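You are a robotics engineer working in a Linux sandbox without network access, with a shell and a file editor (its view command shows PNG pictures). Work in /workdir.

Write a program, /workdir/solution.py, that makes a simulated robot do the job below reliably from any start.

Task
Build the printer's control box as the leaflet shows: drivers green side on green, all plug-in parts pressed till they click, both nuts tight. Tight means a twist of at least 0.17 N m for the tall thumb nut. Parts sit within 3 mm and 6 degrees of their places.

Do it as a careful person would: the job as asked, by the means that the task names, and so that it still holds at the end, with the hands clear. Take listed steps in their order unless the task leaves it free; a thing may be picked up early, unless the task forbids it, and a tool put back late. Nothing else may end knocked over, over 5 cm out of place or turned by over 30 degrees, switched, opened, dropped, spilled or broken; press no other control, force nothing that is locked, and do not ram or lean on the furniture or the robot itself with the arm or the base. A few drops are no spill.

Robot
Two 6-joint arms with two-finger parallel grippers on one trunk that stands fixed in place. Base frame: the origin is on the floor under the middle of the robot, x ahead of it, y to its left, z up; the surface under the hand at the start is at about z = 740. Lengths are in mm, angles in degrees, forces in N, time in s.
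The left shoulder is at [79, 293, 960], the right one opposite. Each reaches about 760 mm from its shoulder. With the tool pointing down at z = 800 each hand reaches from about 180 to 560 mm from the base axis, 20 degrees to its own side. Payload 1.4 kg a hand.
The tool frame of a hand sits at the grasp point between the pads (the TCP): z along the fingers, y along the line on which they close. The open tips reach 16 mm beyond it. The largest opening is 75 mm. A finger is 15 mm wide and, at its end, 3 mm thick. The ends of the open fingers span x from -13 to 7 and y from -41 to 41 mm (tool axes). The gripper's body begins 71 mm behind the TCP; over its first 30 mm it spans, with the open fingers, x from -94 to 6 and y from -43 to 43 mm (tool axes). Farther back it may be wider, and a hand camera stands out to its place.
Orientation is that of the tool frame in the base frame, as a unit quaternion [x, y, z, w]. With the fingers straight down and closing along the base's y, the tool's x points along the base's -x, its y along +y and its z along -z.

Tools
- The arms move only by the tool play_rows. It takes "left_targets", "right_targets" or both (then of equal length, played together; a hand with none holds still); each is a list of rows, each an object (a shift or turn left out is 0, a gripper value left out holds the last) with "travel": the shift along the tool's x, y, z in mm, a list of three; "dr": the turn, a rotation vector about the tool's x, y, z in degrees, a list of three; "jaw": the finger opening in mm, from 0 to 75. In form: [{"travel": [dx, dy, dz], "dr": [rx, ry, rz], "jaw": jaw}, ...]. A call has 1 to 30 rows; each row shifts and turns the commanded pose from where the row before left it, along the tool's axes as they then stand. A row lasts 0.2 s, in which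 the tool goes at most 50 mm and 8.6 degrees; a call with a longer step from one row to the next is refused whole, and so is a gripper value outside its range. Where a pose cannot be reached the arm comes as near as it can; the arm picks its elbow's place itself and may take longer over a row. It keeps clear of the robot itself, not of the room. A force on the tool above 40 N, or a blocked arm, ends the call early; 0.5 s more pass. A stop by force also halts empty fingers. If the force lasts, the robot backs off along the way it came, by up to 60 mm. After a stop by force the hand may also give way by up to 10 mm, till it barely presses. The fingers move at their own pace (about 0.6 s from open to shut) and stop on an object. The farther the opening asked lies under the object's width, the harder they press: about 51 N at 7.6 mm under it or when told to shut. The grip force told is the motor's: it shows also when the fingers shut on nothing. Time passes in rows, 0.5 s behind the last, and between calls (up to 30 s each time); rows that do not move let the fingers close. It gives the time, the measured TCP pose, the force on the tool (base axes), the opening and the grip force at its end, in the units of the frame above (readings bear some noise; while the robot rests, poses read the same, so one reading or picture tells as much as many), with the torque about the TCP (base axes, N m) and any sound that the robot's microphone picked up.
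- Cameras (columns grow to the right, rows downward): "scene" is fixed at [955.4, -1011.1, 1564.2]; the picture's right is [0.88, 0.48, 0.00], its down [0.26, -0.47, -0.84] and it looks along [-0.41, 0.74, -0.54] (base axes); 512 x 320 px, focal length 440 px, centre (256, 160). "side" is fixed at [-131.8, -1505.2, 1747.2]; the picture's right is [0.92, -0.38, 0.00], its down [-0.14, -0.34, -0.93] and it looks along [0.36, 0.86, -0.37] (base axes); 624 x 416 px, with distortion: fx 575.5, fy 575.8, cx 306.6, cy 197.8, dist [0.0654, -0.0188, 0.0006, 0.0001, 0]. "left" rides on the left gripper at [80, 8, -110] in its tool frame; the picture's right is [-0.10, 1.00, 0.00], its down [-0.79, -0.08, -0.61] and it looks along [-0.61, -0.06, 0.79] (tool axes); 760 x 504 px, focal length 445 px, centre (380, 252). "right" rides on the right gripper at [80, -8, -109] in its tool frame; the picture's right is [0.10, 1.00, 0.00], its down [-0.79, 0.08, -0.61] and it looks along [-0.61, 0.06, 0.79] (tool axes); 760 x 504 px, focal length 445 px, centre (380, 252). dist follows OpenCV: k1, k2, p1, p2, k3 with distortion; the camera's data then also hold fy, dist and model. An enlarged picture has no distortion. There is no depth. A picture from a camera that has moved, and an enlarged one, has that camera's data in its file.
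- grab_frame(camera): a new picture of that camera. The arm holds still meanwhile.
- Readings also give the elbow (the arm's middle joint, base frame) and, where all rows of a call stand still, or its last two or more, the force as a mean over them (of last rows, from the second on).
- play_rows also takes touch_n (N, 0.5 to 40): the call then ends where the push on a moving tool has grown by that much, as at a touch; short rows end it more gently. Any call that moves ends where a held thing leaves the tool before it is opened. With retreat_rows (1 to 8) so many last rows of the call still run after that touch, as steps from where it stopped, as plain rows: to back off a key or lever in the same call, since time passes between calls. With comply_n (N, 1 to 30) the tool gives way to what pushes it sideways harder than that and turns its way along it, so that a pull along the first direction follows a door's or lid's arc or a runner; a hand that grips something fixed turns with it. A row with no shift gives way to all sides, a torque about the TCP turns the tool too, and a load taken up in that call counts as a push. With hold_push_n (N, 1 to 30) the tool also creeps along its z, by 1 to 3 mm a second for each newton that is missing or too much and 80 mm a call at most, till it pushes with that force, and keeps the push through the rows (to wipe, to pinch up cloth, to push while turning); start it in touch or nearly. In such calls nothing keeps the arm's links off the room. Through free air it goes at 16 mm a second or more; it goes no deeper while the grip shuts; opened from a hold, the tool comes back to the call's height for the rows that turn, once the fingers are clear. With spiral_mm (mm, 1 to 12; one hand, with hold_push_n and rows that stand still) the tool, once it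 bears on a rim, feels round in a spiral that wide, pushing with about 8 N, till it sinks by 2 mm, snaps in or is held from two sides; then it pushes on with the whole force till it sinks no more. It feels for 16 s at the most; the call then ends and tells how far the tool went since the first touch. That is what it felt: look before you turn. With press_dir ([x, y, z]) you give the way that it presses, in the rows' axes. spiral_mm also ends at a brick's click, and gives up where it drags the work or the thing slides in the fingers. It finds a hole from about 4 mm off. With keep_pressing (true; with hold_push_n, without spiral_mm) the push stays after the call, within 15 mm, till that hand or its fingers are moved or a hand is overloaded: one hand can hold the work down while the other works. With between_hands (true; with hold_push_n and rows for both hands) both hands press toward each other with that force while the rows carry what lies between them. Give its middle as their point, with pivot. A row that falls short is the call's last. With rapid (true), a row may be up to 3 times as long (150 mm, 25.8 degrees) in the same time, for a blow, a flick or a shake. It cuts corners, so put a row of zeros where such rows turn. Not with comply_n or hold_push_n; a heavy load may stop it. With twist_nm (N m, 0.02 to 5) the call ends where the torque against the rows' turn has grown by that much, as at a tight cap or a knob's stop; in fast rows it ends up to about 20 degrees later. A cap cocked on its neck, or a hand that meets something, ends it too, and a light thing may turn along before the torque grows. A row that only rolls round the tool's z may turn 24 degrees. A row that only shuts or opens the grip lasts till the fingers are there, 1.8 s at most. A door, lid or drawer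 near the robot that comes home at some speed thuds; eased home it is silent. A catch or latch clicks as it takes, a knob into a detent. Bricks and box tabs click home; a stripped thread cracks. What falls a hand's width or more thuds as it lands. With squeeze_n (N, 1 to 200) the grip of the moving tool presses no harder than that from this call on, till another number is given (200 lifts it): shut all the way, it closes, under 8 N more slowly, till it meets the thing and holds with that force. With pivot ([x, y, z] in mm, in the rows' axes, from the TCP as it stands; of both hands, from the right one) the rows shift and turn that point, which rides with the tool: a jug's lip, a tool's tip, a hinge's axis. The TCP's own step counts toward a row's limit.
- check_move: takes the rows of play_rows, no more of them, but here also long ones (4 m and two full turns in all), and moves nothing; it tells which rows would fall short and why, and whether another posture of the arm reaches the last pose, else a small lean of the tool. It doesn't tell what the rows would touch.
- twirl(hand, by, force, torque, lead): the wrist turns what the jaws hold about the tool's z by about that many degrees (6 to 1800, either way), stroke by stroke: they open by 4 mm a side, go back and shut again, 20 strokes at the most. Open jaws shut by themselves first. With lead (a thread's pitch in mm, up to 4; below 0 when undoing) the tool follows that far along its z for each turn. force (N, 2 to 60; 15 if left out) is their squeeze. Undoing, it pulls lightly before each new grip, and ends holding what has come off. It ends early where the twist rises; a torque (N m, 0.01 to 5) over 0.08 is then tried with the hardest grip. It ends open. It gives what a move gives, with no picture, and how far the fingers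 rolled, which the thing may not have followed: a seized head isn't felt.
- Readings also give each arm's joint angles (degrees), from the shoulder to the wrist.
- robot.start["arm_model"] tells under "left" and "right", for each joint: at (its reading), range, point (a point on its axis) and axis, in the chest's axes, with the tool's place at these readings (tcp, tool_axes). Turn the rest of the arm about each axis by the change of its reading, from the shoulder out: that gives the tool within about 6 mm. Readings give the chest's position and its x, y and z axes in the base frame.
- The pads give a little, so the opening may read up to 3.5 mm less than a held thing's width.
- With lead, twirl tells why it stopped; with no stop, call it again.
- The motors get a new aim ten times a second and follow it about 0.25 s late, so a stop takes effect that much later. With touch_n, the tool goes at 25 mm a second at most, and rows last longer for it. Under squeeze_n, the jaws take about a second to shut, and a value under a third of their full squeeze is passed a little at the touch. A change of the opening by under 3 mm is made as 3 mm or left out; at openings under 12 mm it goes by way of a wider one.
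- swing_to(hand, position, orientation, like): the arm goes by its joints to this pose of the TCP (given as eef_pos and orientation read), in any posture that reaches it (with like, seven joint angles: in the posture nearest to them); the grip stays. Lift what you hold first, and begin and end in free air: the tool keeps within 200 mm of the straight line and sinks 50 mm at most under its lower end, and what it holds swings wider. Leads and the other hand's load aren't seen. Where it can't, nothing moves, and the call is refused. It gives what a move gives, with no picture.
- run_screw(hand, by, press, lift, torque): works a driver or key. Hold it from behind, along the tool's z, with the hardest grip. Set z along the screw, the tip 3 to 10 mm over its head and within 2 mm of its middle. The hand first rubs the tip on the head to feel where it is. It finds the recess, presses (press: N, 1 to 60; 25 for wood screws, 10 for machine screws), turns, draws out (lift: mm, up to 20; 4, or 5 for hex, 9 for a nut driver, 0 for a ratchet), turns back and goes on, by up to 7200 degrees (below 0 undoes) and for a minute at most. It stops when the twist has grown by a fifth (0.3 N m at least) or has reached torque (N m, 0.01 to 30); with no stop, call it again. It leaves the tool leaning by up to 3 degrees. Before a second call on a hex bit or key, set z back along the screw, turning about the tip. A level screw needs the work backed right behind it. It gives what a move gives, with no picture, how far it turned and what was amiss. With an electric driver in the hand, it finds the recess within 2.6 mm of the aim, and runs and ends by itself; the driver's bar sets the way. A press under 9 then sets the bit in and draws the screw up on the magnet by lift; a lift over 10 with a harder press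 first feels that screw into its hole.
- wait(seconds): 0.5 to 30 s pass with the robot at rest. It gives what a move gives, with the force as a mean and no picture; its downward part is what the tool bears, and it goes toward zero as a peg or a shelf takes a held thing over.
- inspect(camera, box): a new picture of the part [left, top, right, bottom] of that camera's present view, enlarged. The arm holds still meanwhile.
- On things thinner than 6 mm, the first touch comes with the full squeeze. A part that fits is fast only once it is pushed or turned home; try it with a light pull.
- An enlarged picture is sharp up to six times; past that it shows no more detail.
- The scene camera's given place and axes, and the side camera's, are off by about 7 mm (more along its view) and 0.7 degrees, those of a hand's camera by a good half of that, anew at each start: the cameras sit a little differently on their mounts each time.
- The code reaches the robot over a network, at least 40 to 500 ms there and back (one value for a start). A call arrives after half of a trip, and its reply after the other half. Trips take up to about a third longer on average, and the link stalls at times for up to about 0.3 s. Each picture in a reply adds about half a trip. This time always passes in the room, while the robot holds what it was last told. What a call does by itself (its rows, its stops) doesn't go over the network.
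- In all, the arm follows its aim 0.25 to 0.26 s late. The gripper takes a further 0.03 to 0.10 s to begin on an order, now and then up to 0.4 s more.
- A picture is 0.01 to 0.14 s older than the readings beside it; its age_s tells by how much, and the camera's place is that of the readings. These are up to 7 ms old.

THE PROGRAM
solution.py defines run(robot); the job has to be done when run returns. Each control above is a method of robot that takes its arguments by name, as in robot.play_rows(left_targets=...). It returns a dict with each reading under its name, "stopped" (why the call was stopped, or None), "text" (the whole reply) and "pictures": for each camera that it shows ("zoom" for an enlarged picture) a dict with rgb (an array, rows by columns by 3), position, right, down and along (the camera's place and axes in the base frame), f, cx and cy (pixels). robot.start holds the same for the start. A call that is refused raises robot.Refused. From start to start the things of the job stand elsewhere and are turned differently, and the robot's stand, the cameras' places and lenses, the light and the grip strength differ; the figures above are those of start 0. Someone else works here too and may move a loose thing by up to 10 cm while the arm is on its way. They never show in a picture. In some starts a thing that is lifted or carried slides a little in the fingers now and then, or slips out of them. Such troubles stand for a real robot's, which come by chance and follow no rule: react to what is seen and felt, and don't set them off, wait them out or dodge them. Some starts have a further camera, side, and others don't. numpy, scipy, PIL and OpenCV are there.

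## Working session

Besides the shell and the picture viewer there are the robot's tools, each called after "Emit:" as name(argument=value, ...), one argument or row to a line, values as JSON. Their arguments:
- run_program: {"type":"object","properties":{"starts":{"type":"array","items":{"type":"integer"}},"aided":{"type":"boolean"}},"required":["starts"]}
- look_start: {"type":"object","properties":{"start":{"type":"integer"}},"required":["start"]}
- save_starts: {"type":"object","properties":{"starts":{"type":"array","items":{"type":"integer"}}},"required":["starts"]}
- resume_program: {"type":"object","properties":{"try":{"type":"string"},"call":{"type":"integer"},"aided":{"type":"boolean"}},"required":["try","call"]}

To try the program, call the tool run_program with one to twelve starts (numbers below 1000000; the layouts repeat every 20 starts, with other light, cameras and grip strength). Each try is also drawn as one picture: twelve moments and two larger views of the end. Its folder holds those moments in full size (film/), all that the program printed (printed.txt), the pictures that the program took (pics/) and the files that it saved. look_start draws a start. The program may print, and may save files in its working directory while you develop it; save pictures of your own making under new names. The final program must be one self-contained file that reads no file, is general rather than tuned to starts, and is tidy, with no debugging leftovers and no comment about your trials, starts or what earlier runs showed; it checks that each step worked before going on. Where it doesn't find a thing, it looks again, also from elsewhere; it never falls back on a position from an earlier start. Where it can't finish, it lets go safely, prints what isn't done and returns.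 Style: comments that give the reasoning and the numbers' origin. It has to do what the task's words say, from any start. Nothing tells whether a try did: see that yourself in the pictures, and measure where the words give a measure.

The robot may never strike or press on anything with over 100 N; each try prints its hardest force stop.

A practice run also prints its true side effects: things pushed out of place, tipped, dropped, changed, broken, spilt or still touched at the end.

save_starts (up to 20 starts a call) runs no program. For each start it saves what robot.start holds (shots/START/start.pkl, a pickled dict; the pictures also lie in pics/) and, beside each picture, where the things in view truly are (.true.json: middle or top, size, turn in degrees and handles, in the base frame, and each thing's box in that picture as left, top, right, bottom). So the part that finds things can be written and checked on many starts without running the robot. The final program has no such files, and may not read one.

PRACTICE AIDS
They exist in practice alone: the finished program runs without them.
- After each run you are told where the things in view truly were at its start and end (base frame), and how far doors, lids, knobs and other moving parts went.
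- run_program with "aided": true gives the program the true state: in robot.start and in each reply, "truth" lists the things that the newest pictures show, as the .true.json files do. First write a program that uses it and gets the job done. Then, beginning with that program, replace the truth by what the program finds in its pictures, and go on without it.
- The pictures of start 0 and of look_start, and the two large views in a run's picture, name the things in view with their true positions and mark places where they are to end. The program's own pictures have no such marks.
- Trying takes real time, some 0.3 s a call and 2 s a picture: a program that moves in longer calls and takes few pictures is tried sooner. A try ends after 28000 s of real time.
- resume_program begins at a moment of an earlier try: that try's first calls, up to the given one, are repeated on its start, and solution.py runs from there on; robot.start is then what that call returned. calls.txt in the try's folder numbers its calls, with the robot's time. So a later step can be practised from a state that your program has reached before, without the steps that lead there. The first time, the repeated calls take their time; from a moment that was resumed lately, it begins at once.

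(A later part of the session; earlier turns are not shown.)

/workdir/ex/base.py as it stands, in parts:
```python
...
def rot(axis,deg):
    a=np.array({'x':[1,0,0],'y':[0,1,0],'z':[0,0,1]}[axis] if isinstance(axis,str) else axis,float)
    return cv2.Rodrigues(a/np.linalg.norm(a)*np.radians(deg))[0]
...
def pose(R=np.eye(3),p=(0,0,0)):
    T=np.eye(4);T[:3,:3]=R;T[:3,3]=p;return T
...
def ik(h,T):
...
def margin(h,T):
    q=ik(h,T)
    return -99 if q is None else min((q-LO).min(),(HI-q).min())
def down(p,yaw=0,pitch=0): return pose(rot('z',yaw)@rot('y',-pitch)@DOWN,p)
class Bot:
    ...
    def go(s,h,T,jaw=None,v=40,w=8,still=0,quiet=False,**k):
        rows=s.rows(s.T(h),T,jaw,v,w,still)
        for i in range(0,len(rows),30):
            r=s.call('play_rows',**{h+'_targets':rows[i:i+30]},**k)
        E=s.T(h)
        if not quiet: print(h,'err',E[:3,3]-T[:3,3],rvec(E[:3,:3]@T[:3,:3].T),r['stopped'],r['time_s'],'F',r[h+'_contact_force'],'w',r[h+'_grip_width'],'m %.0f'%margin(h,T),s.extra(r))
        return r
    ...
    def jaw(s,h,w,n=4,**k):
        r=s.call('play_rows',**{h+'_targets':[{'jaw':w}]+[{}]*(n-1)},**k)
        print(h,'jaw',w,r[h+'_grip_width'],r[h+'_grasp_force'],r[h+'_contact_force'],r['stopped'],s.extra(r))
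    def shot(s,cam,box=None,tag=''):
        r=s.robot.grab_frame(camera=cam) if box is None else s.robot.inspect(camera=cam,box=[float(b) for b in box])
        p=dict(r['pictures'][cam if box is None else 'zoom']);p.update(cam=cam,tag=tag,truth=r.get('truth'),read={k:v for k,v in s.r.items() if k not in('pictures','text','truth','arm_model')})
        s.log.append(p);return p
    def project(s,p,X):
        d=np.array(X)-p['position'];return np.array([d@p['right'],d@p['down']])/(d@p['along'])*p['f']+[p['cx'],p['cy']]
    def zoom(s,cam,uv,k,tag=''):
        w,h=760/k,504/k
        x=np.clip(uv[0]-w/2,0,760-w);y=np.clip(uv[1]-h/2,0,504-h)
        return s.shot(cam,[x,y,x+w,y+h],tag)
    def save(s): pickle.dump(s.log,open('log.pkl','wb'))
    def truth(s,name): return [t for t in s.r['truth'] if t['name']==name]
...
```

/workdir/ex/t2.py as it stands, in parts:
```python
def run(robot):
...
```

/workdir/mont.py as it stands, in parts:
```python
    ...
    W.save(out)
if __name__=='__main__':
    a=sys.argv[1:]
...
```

```bash
cd /workdir; cat > lg.py <<'E'
import pickle, numpy as np, cv2, glob, sys
def load(run):
    if not run.startswith('runs'): run=glob.glob('runs/'+run+'*')[0]
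    return pickle.load(open(run+'/log.pkl','rb'))
def sheet(ims,out='v/a.png',cols=3,w=630,labels=None):
    h=int(w*504/760);rows=(len(ims)+cols-1)//cols
    W=np.zeros((h*rows,w*cols,3),np.uint8)
    for i,im in enumerate(ims):
        s=min(w/im.shape[1],h/im.shape[0])
        im=cv2.resize(im,(int(im.shape[1]*s),int(im.shape[0]*s)),interpolation=cv2.INTER_AREA if s<1 else cv2.INTER_CUBIC)
        if labels is not None: cv2.putText(im,str(labels[i]),(4,14),0,0.5,(255,255,0),1,cv2.LINE_AA)
        W[(i//cols)*h:(i//cols)*h+im.shape[0],(i%cols)*w:(i%cols)*w+im.shape[1]]=im
    cv2.imwrite(out,W[...,::-1])
if __name__=='__main__':
    L=load(sys.argv[1]);cols=int(sys.argv[2]);w=int(sys.argv[3])
    idx=[]
    for a in sys.argv[4:]:
        if a.isdigit(): idx.append(int(a))
        else: idx+=[i for i,p in enumerate(L) if p['tag'].startswith(a.rstrip('+')) and (p['f']>500 or a.endswith('+'))]
    sheet([L[i]['rgb'] for i in idx],cols=cols,w=w,labels=[f"{i} {L[i]['tag']}" for i in idx])
E
python3 lg.py 005_start3 3 630 drv fuse
```

```text
(no output)
```

View /workdir/v/a.png

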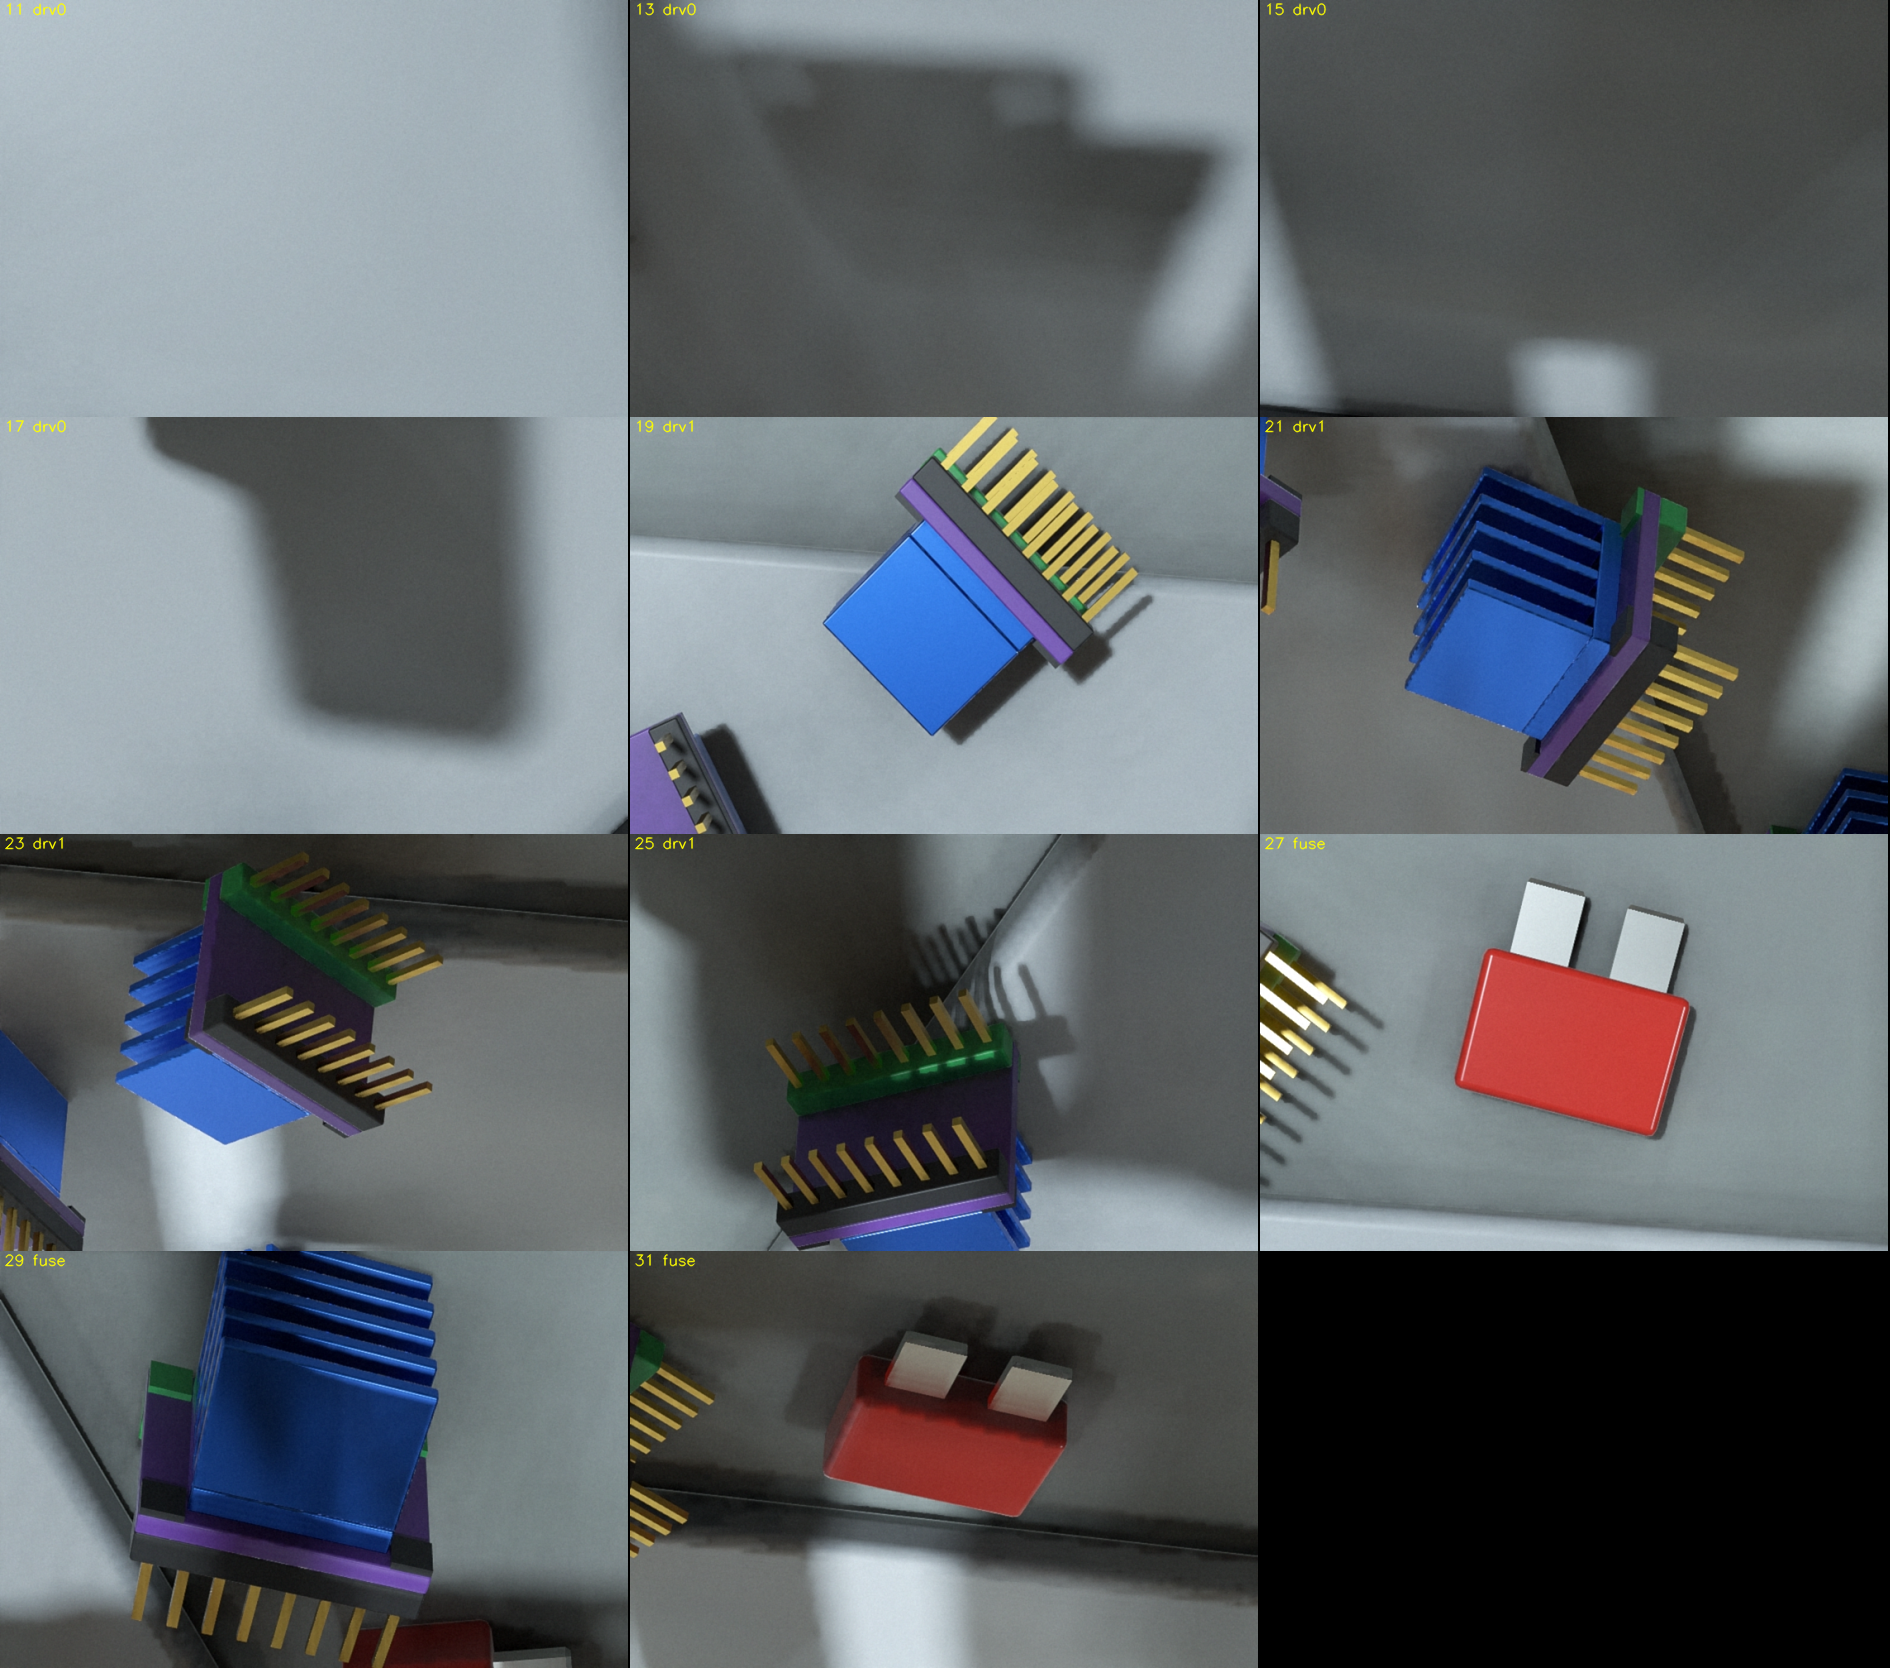

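```bash
cd /workdir; python3 lg.py 005_start3 3 640 1 2 3 4 5 7 8 9 0; cp v/a.png v/b.png;  python3 lg.py 005_start19 4 480 term case nut
```

```text
(no output)
```

View /workdir/v/b.png

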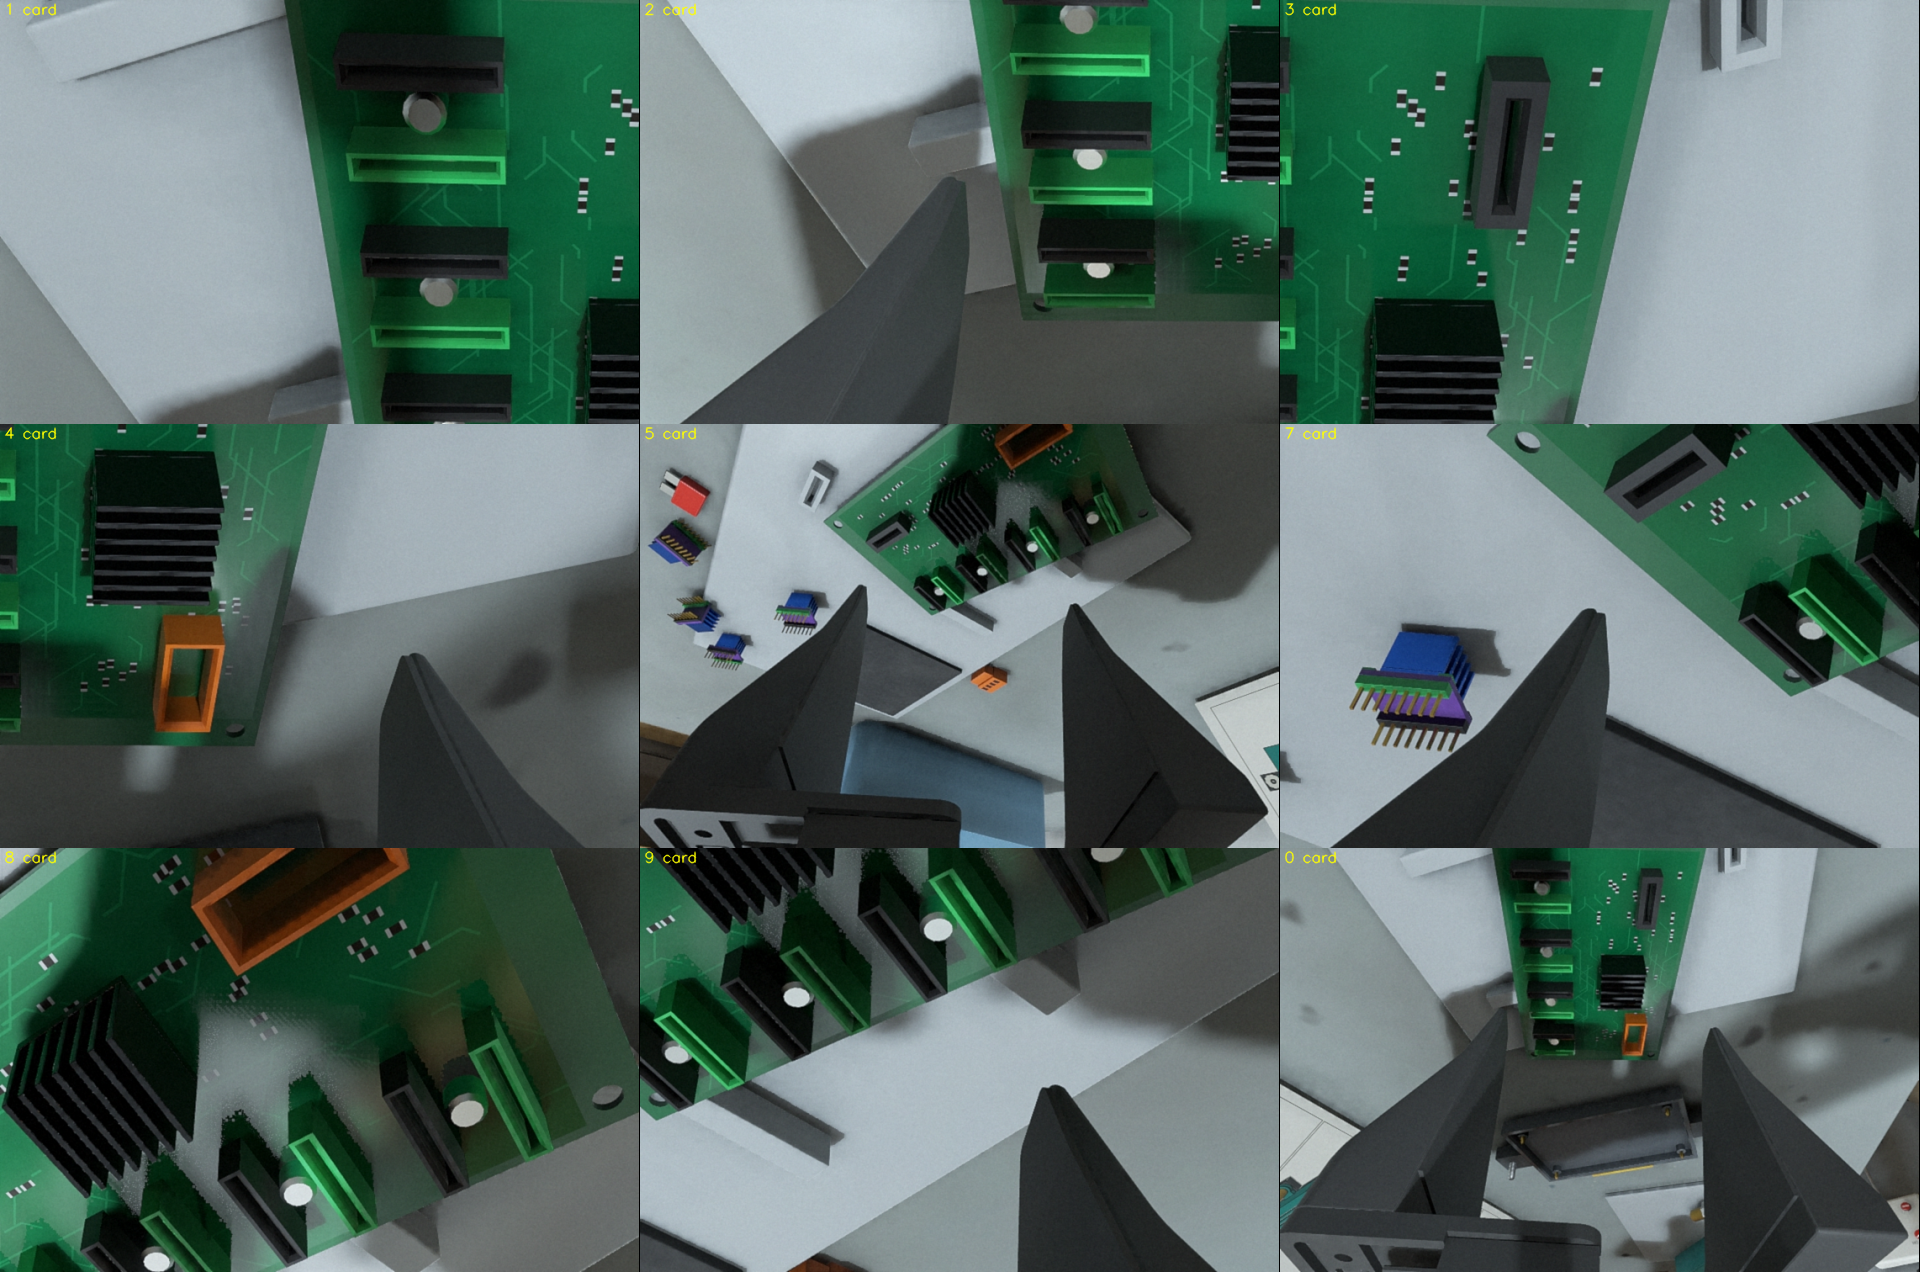

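View /workdir/v/a.png

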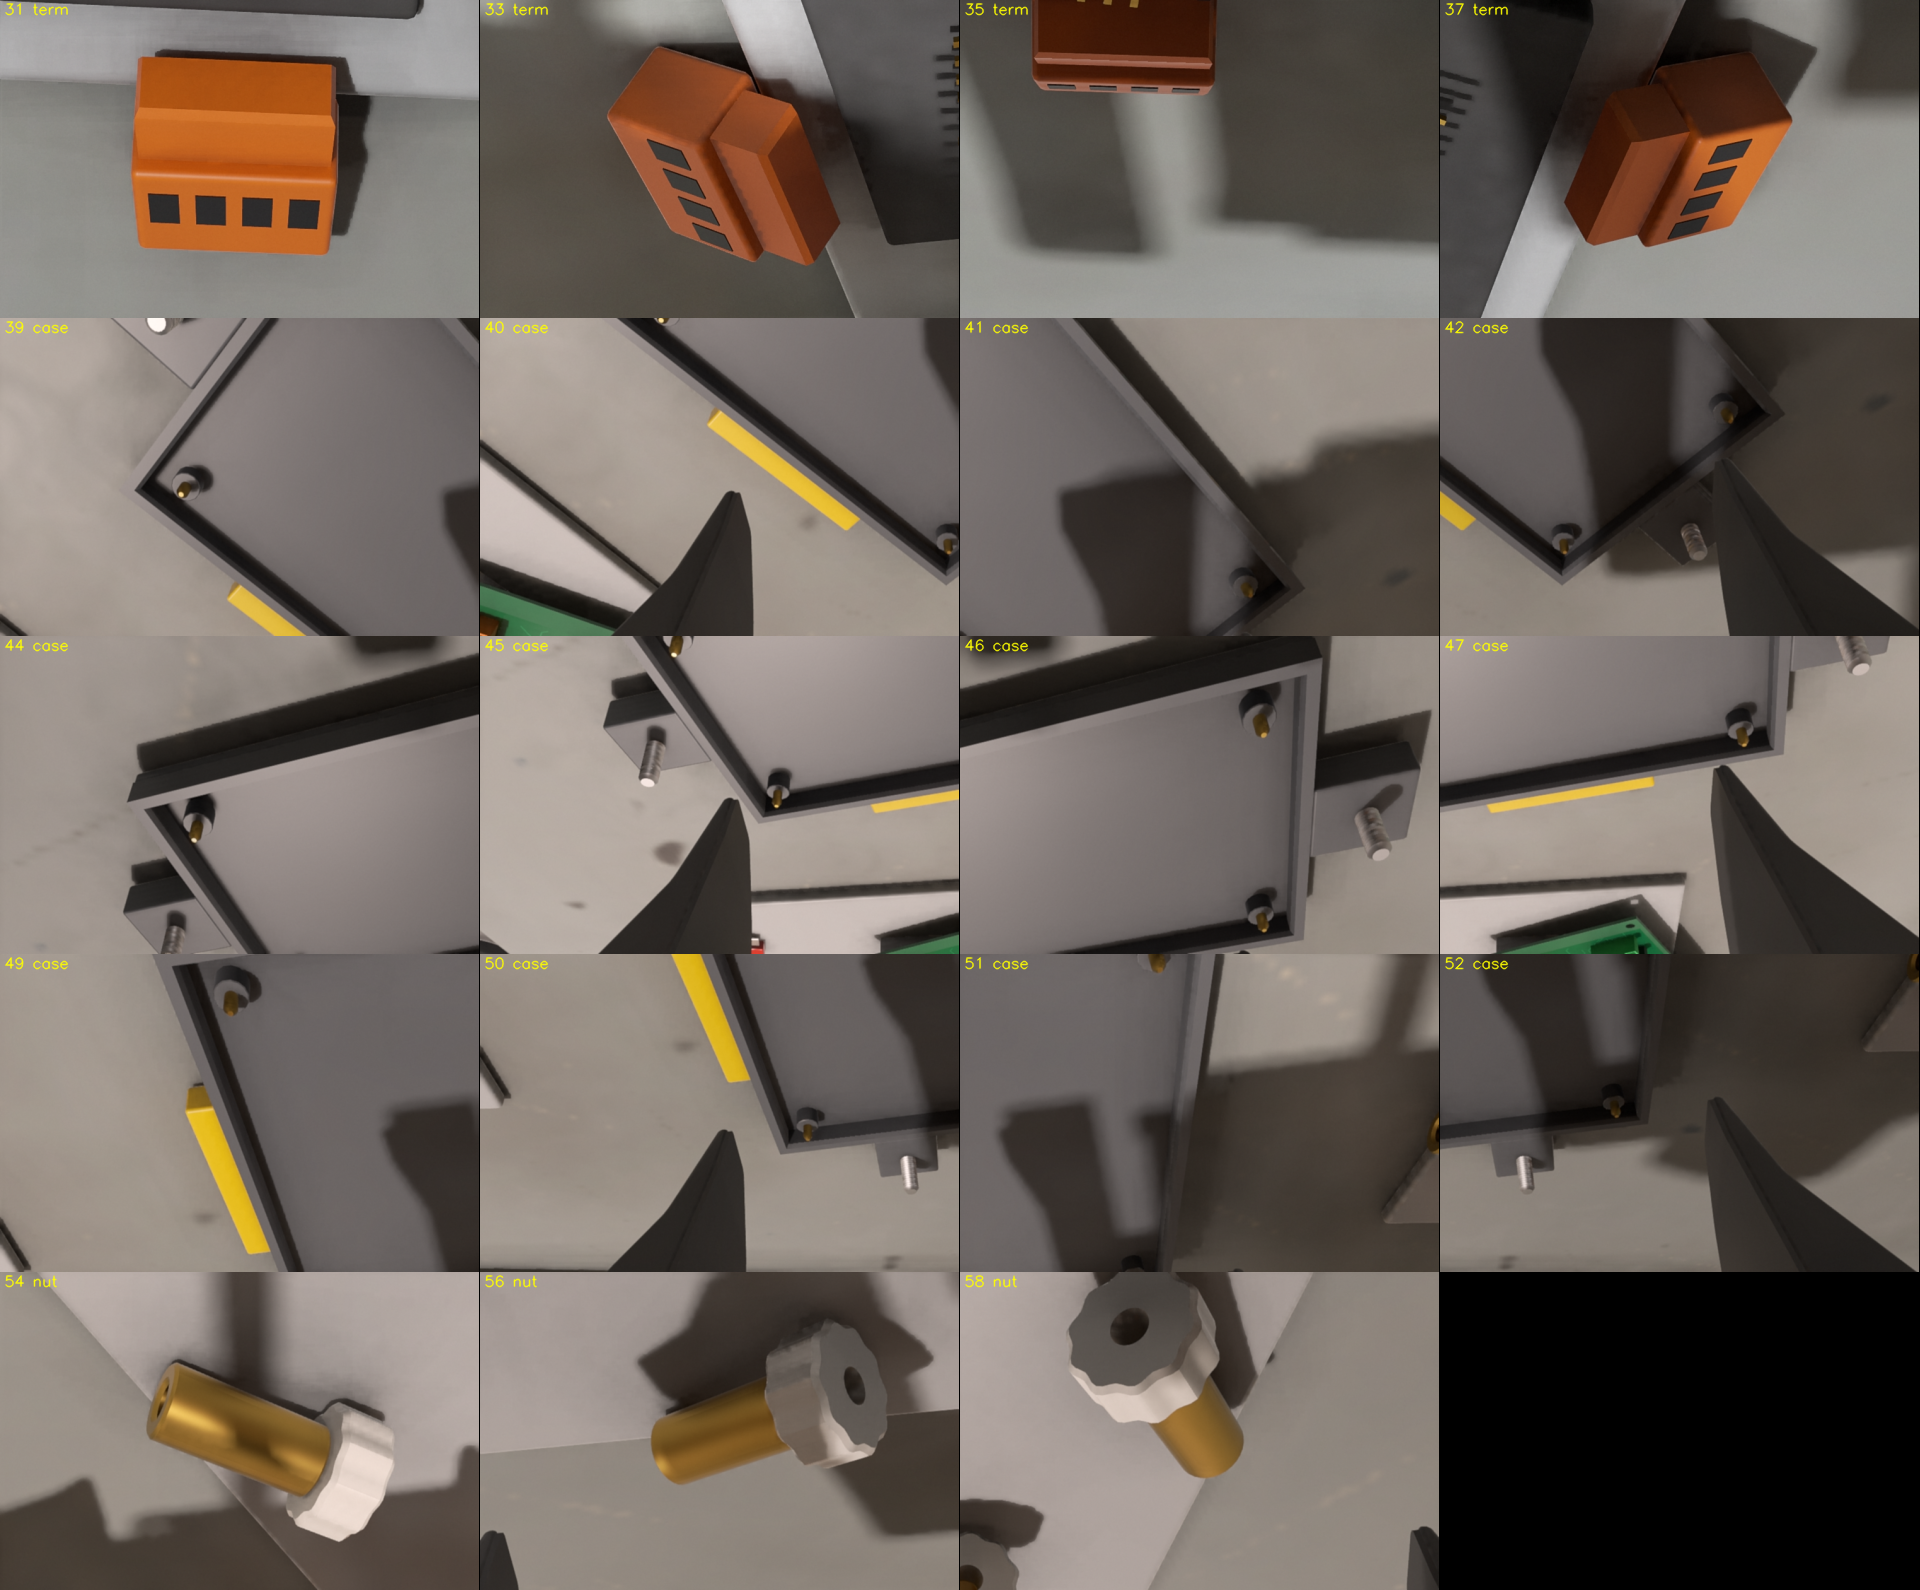

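```bash
cd /workdir; cat > ex/t3.py <<'E'
def run(robot):
    B=Bot(robot)
    # own fingers at several openings
    for h in ('left','right'):
        for w in (75,40,20,0):
            B.jaw(h,w,5);B.shot(h,tag='own%s%d'%(h,w));B.zoom(h,[380,235],2.5,'own%s%d'%(h,w))
    B.jaw('left',75);B.jaw('right',30)
    TL=down([330,150,1000],-60,45);B.go('left',TL)
    p=B.shot('left',tag='x');C=pose(np.c_[p['right'],p['down'],p['along']],p['position'])
    X=(C@[0,-75,300,1])[:3];print(X)
    for yaw,pit in((30,0),(120,0),(-60,0),(75,0),(120,80),(30,60)):
        T=down(X,yaw,pit)
        if margin('right',T)<1: print('skip',yaw,pit,ik('right',T));continue
        B.go('right',T)
        p=B.shot('left',tag='g%d_%d'%(yaw,pit));uv=B.project(p,X)
        B.zoom('left',uv,4,'g%d_%d'%(yaw,pit))
        s=robot.start['pictures']['scene'];uv=B.project(s,(T@[0,0,-90,1])[:3]);B.shot('scene',[uv[0]-64,uv[1]-40,uv[0]+64,uv[1]+40],'s')
    B.go('right',down([300,-300,950]))
    c=B.truth('controller case')[0];print(c)
    R=rot('z',c['yaw']);P=np.array(c['centre'])+R@[0,50,0]
    for yaw in (c['yaw'],c['yaw']-180,c['yaw']+180):
        T=down([P[0],P[1],800],yaw)
        if margin('left',T)>3:break
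    B.go('left',T,jaw=30);B.shot('left',tag='case');T[2,3]=750;B.go('left',T,touch_n=6);B.shot('left',tag='case')
    T=B.T('left');T[2,3]+=2;B.go('left',T);B.jaw('left',0,6);B.shot('left',tag='case')
    T[0,3]-=60;B.go('left',T,v=10,still=3);print(B.truth('controller case'))
    T[2,3]+=40;B.go('left',T,v=10,still=3);print(B.truth('controller case'));B.shot('left',tag='case');print(B.log[-1]['truth'][0])
    T[2,3]-=40;B.go('left',T,v=5,still=3);B.jaw('left',30);T[2,3]+=100;B.go('left',T)
    B.save()
E
cat ex/base.py ex/t3.py > solution.py
```

```text
(no output)
```

Emit:
run_program(
  starts=[19],
  aided=true,
)

```text
start 19: the program ran to its end; ended at 70 s after 54 calls; force stops 0; side effects: none; picture: runs/006_start19/film.png
truly, at the start (base frame, mm): controller case middle [449.0, 147.0, 754.0], turned 9.0 degrees; controller card middle [472.0, -64.0, 764.0], turned -66.0 degrees; fan hood middle [311.0, 480.0, 768.0], turned -101.0 degrees; motor driver middle [469.0, -176.0, 758.0], turned 173.0 degrees; motor driver middle [338.0, -251.0, 757.0], turned -70.0 degrees; motor driver middle [380.0, -224.0, 757.0], turned -54.0 degrees; motor driver middle [425.0, -244.0, 758.0], turned 159.0 degrees; flat fuse middle [347.0, -18.0, 749.0], turned -13.0 degrees; terminal block middle [510.0, -170.0, 750.0], turned 90.0 degrees; tall thumb nut middle [467.0, 380.0, 756.0], turned -53.0 degrees; tall thumb nut middle [437.0, 295.0, 755.0], turned -91.0 degrees; circuit parts board middle [410.0, -130.0, 747.0], turned -90.0 degrees; fan hood board middle [391.0, 435.0, 743.0], turned -91.0 degrees
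truly, at the end (base frame, mm): controller case middle [385.0, 151.0, 754.0], turned 8.0 degrees; controller card middle [472.0, -64.0, 764.0], turned -66.0 degrees; fan hood middle [311.0, 480.0, 768.0], turned -101.0 degrees; motor driver middle [469.0, -176.0, 758.0], turned 173.0 degrees; motor driver middle [338.0, -251.0, 757.0], turned -70.0 degrees; motor driver middle [380.0, -224.0, 757.0], turned -54.0 degrees; motor driver middle [425.0, -244.0, 758.0], turned 159.0 degrees; flat fuse middle [347.0, -18.0, 749.0], turned -13.0 degrees; terminal block middle [510.0, -170.0, 750.0], turned 90.0 degrees; tall thumb nut middle [469.0, 382.0, 756.0], turned 4.0 degrees; tall thumb nut middle [437.0, 295.0, 755.0], turned -91.0 degrees; fan hood board middle [391.0, 435.0, 743.0], turned -91.0 degrees; circuit parts board middle [410.0, -130.0, 747.0], turned -90.0 degrees; orange t-shirt middle [611.0, -422.0, 776.0], its own corners (two of the hem, then the upper outer ends) [[616.0, -501.0, 745.0], [607.0, -429.0, 745.0], [709.0, -372.0, 745.0], [534.0, -477.0, 745.0]], the middle of its top edge [634.0, -338.0, 749.0], 21% lying open; control box leaflet middle [753.0, 71.0, 873.0], turned -99.0 degrees; laundry bin middle [620.0, -425.0, 782.0], turned 0.0 degrees
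.5]']
right err [-1.12 -0.82  0.39] [ -0.71  -0.3  149.03] None 38.3 F [0.9, -0.3, 0.2] w 30.1 m 12 ['right hand out of reach, approached as far as the arm can: row 5 (row 5: joint 4 at its end (1 is at the shoulder); short by 2.0 mm and 8.0 degrees)', 'head pan, tilt: [15.3, 60.5]']
skip 75 0 None
skip 120 80 [  23.25   61.03   53.85   98.79   12.04 -124.26]
right err [-0.12 -1.02 -3.11] [-0.36  0.56  0.26] None 42.8 F [1.7, 0.4, 0.1] w 30.1 m 48 ['head pan, tilt: [15.3, 60.5]']
right err [-2.4  2.3 -1.6] [ 0.46 -0.46 -0.8 ] None 47.0 F [-0.2, -0.5, -1.4] w 30.1 m 19 ['head pan, tilt: [15.3, 60.5]']
{'name': 'controller case', 'centre': [449.0, 147.0, 754.0], 'size': [196.0, 105.0, 29.0], 'yaw': 9.0, 'tilt': 0, 'foot_top_z': [740.0, 769.0]}
left err [ 2.52 -3.28  1.9 ] [-0.41 -0.61 -0.74] None 50.0 F [-1.0, 1.1, 0.2] w 30.7 m 37 ['head pan, tilt: [15.3, 60.5]']
left err [-0.08 -0.38 12.5 ] [-0.23 -0.02 -0.05] stopped in row 2 (left hand): the force on the tool changed by as much as was asked; the commanded pose now lies on the row's line, as far along as the tool got 53.5 F [-1.3, -1.0, 1.0] w 30.7 m 45 ['head pan, tilt: [15.3, 60.5]', "stopped in row 2 (left hand): the force on the tool changed by as much as was asked; the commanded pose now lies on the row's line, as far along as the tool got"]
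left err [ 0.3  0.3 -1.6] [0. 0. 0.] None 55.0 F [-0.8, 0.0, -0.3] w 30.7 m 43 ['head pan, tilt: [15.3, 60.5]']
left jaw 0 3.4 54.2 [-0.3, 0.3, 1.7] None ['head pan, tilt: [15.3, 60.5]']
left err [20.5 -2.7 -1.2] [-0.44 -4.63  0.82] None 60.6 F [4.6, 0.5, 4.2] w 3.4 m 52 ['head pan, tilt: [15.3, 60.5]']
[{'name': 'controller case', 'centre': [414.0, 148.0, 754.0], 'size': [196.0, 105.0, 29.0], 'yaw': 10.0, 'tilt': 0, 'foot_top_z': [740.0, 769.0]}]
left err [-16.3   5.    0.5] [ 1.15  4.46 -0.58] None 63.0 F [-1.0, 0.0, -1.5] w 3.4 m 44 ['head pan, tilt: [15.3, 60.5]']
[{'name': 'controller case', 'centre': [373.0, 156.0, 792.0], 'size': [196.0, 105.0, 29.0], 'yaw': 8.0, 'tilt': 9, 'foot_top_z': [762.0, 823.0]}]
{'name': 'controller case', 'centre': [373.0, 156.0, 792.0], 'size': [196.0, 105.0, 29.0], 'yaw': 8.0, 'tilt': 9, 'foot_top_z': [762.0, 823.0]}
left err [-3.   0.   2.6] [ 0.08  0.46 -0.57] None 66.8 F [-1.4, 0.5, 1.5] w 3.4 m 52 ['head pan, tilt: [15.3, 60.5]']
left jaw 30 30.4 0.1 [-0.8, 0.1, 0.5] None ['head pan, tilt: [15.3, 60.5]']
left err [ 1.  -0.5 -1.8] [-0.24  0.1  -0.  ] None 70.0 F [0.5, -0.9, -0.5] w 30.4 m 33 ['head pan, tilt: [15.3, 60.5]']
```

```bash
cd /workdir; head -22 runs/006_start19/printed.txt | cut -c1-110; python3 -c "
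from lg import *
L=load('006')
print([(i,p['tag']) for i,p in enumerate(L) if i>15])
idx=[8,9,12,13,14,15]+[i for i,p in enumerate(L) if p['tag'][0]=='g'][:6]
sheet([L[i]['rgb'] for i in idx],cols=3,w=600,labels=[f'{i} '+L[i]['tag'] for i in idx])
"
```

```text
left jaw 75 75.0 0.0 [0.8, 0.2, -0.3] None ['head pan, tilt: [15.3, 60.5]']
left jaw 40 40.0 0.1 [0.2, -0.1, 0.0] None ['head pan, tilt: [15.3, 60.5]']
left jaw 20 20.1 0.1 [0.4, 0.1, -0.1] None ['head pan, tilt: [15.3, 60.5]']
left jaw 0 0.0 42.2 [-0.2, -0.8, 0.3] None ['head pan, tilt: [15.3, 60.5]']
right jaw 75 75.0 0.1 [0.1, 0.1, -0.7] None ['head pan, tilt: [15.3, 60.5]']
right jaw 40 40.0 0.0 [-0.6, 0.2, 0.3] None ['head pan, tilt: [15.3, 60.5]']
right jaw 20 20.1 0.1 [0.1, -0.5, -0.6] None ['head pan, tilt: [15.3, 60.5]']
right jaw 0 0.0 41.4 [0.4, 0.5, -0.1] None ['head pan, tilt: [15.3, 60.5]']
left jaw 75 74.7 0.1 [0.0, 0.8, -0.1] None ['head pan, tilt: [15.3, 60.5]']
right jaw 30 30.1 0.0 [0.7, 0.2, -0.2] None ['head pan, tilt: [15.3, 60.5]']
left err [-1.2  0.6 -0.4] [0.15 0.53 0.51] None 30.6 F [0.6, 0.2, 0.3] w 74.7 m 50 ['head pan, tilt: [15.3, 60
[402.22  15.82 905.4 ]
skip 30 0 None
right err [-0.32 -0.72  0.89] [-0.02 -0.26 -0.51] None 34.9 F [-1.3, -1.7, -0.7] w 30.1 m 7 ['head pan, tilt: 
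right err [-1.12 -0.82  0.39] [ -0.71  -0.3  149.03] None 38.3 F [0.9, -0.3, 0.2] w 30.1 m 12 ['right hand out
skip 75 0 None
skip 120 80 [  23.25   61.03   53.85   98.79   12.04 -124.26]
right err [-0.12 -1.02 -3.11] [-0.36  0.56  0.26] None 42.8 F [1.7, 0.4, 0.1] w 30.1 m 48 ['head pan, tilt: [1
right err [-2.4  2.3 -1.6] [ 0.46 -0.46 -0.8 ] None 47.0 F [-0.2, -0.5, -1.4] w 30.1 m 19 ['head pan, tilt: [1
{'name': 'controller case', 'centre': [449.0, 147.0, 754.0], 'size': [196.0, 105.0, 29.0], 'yaw': 9.0, 'tilt':
left err [ 2.52 -3.28  1.9 ] [-0.41 -0.61 -0.74] None 50.0 F [-1.0, 1.1, 0.2] w 30.7 m 37 ['head pan, tilt: [1
left err [-0.08 -0.38 12.5 ] [-0.23 -0.02 -0.05] stopped in row 2 (left hand): the force on the tool changed b
[(16, 'x'), (17, 'g120_0'), (18, 'g120_0'), (19, 's'), (20, 'g-60_0'), (21, 'g-60_0'), (22, 's'), (23, 'g30_60'), (24, 'g30_60'), (25, 's'), (26, 'case'), (27, 'case'), (28, 'case'), (29, 'case')]
```

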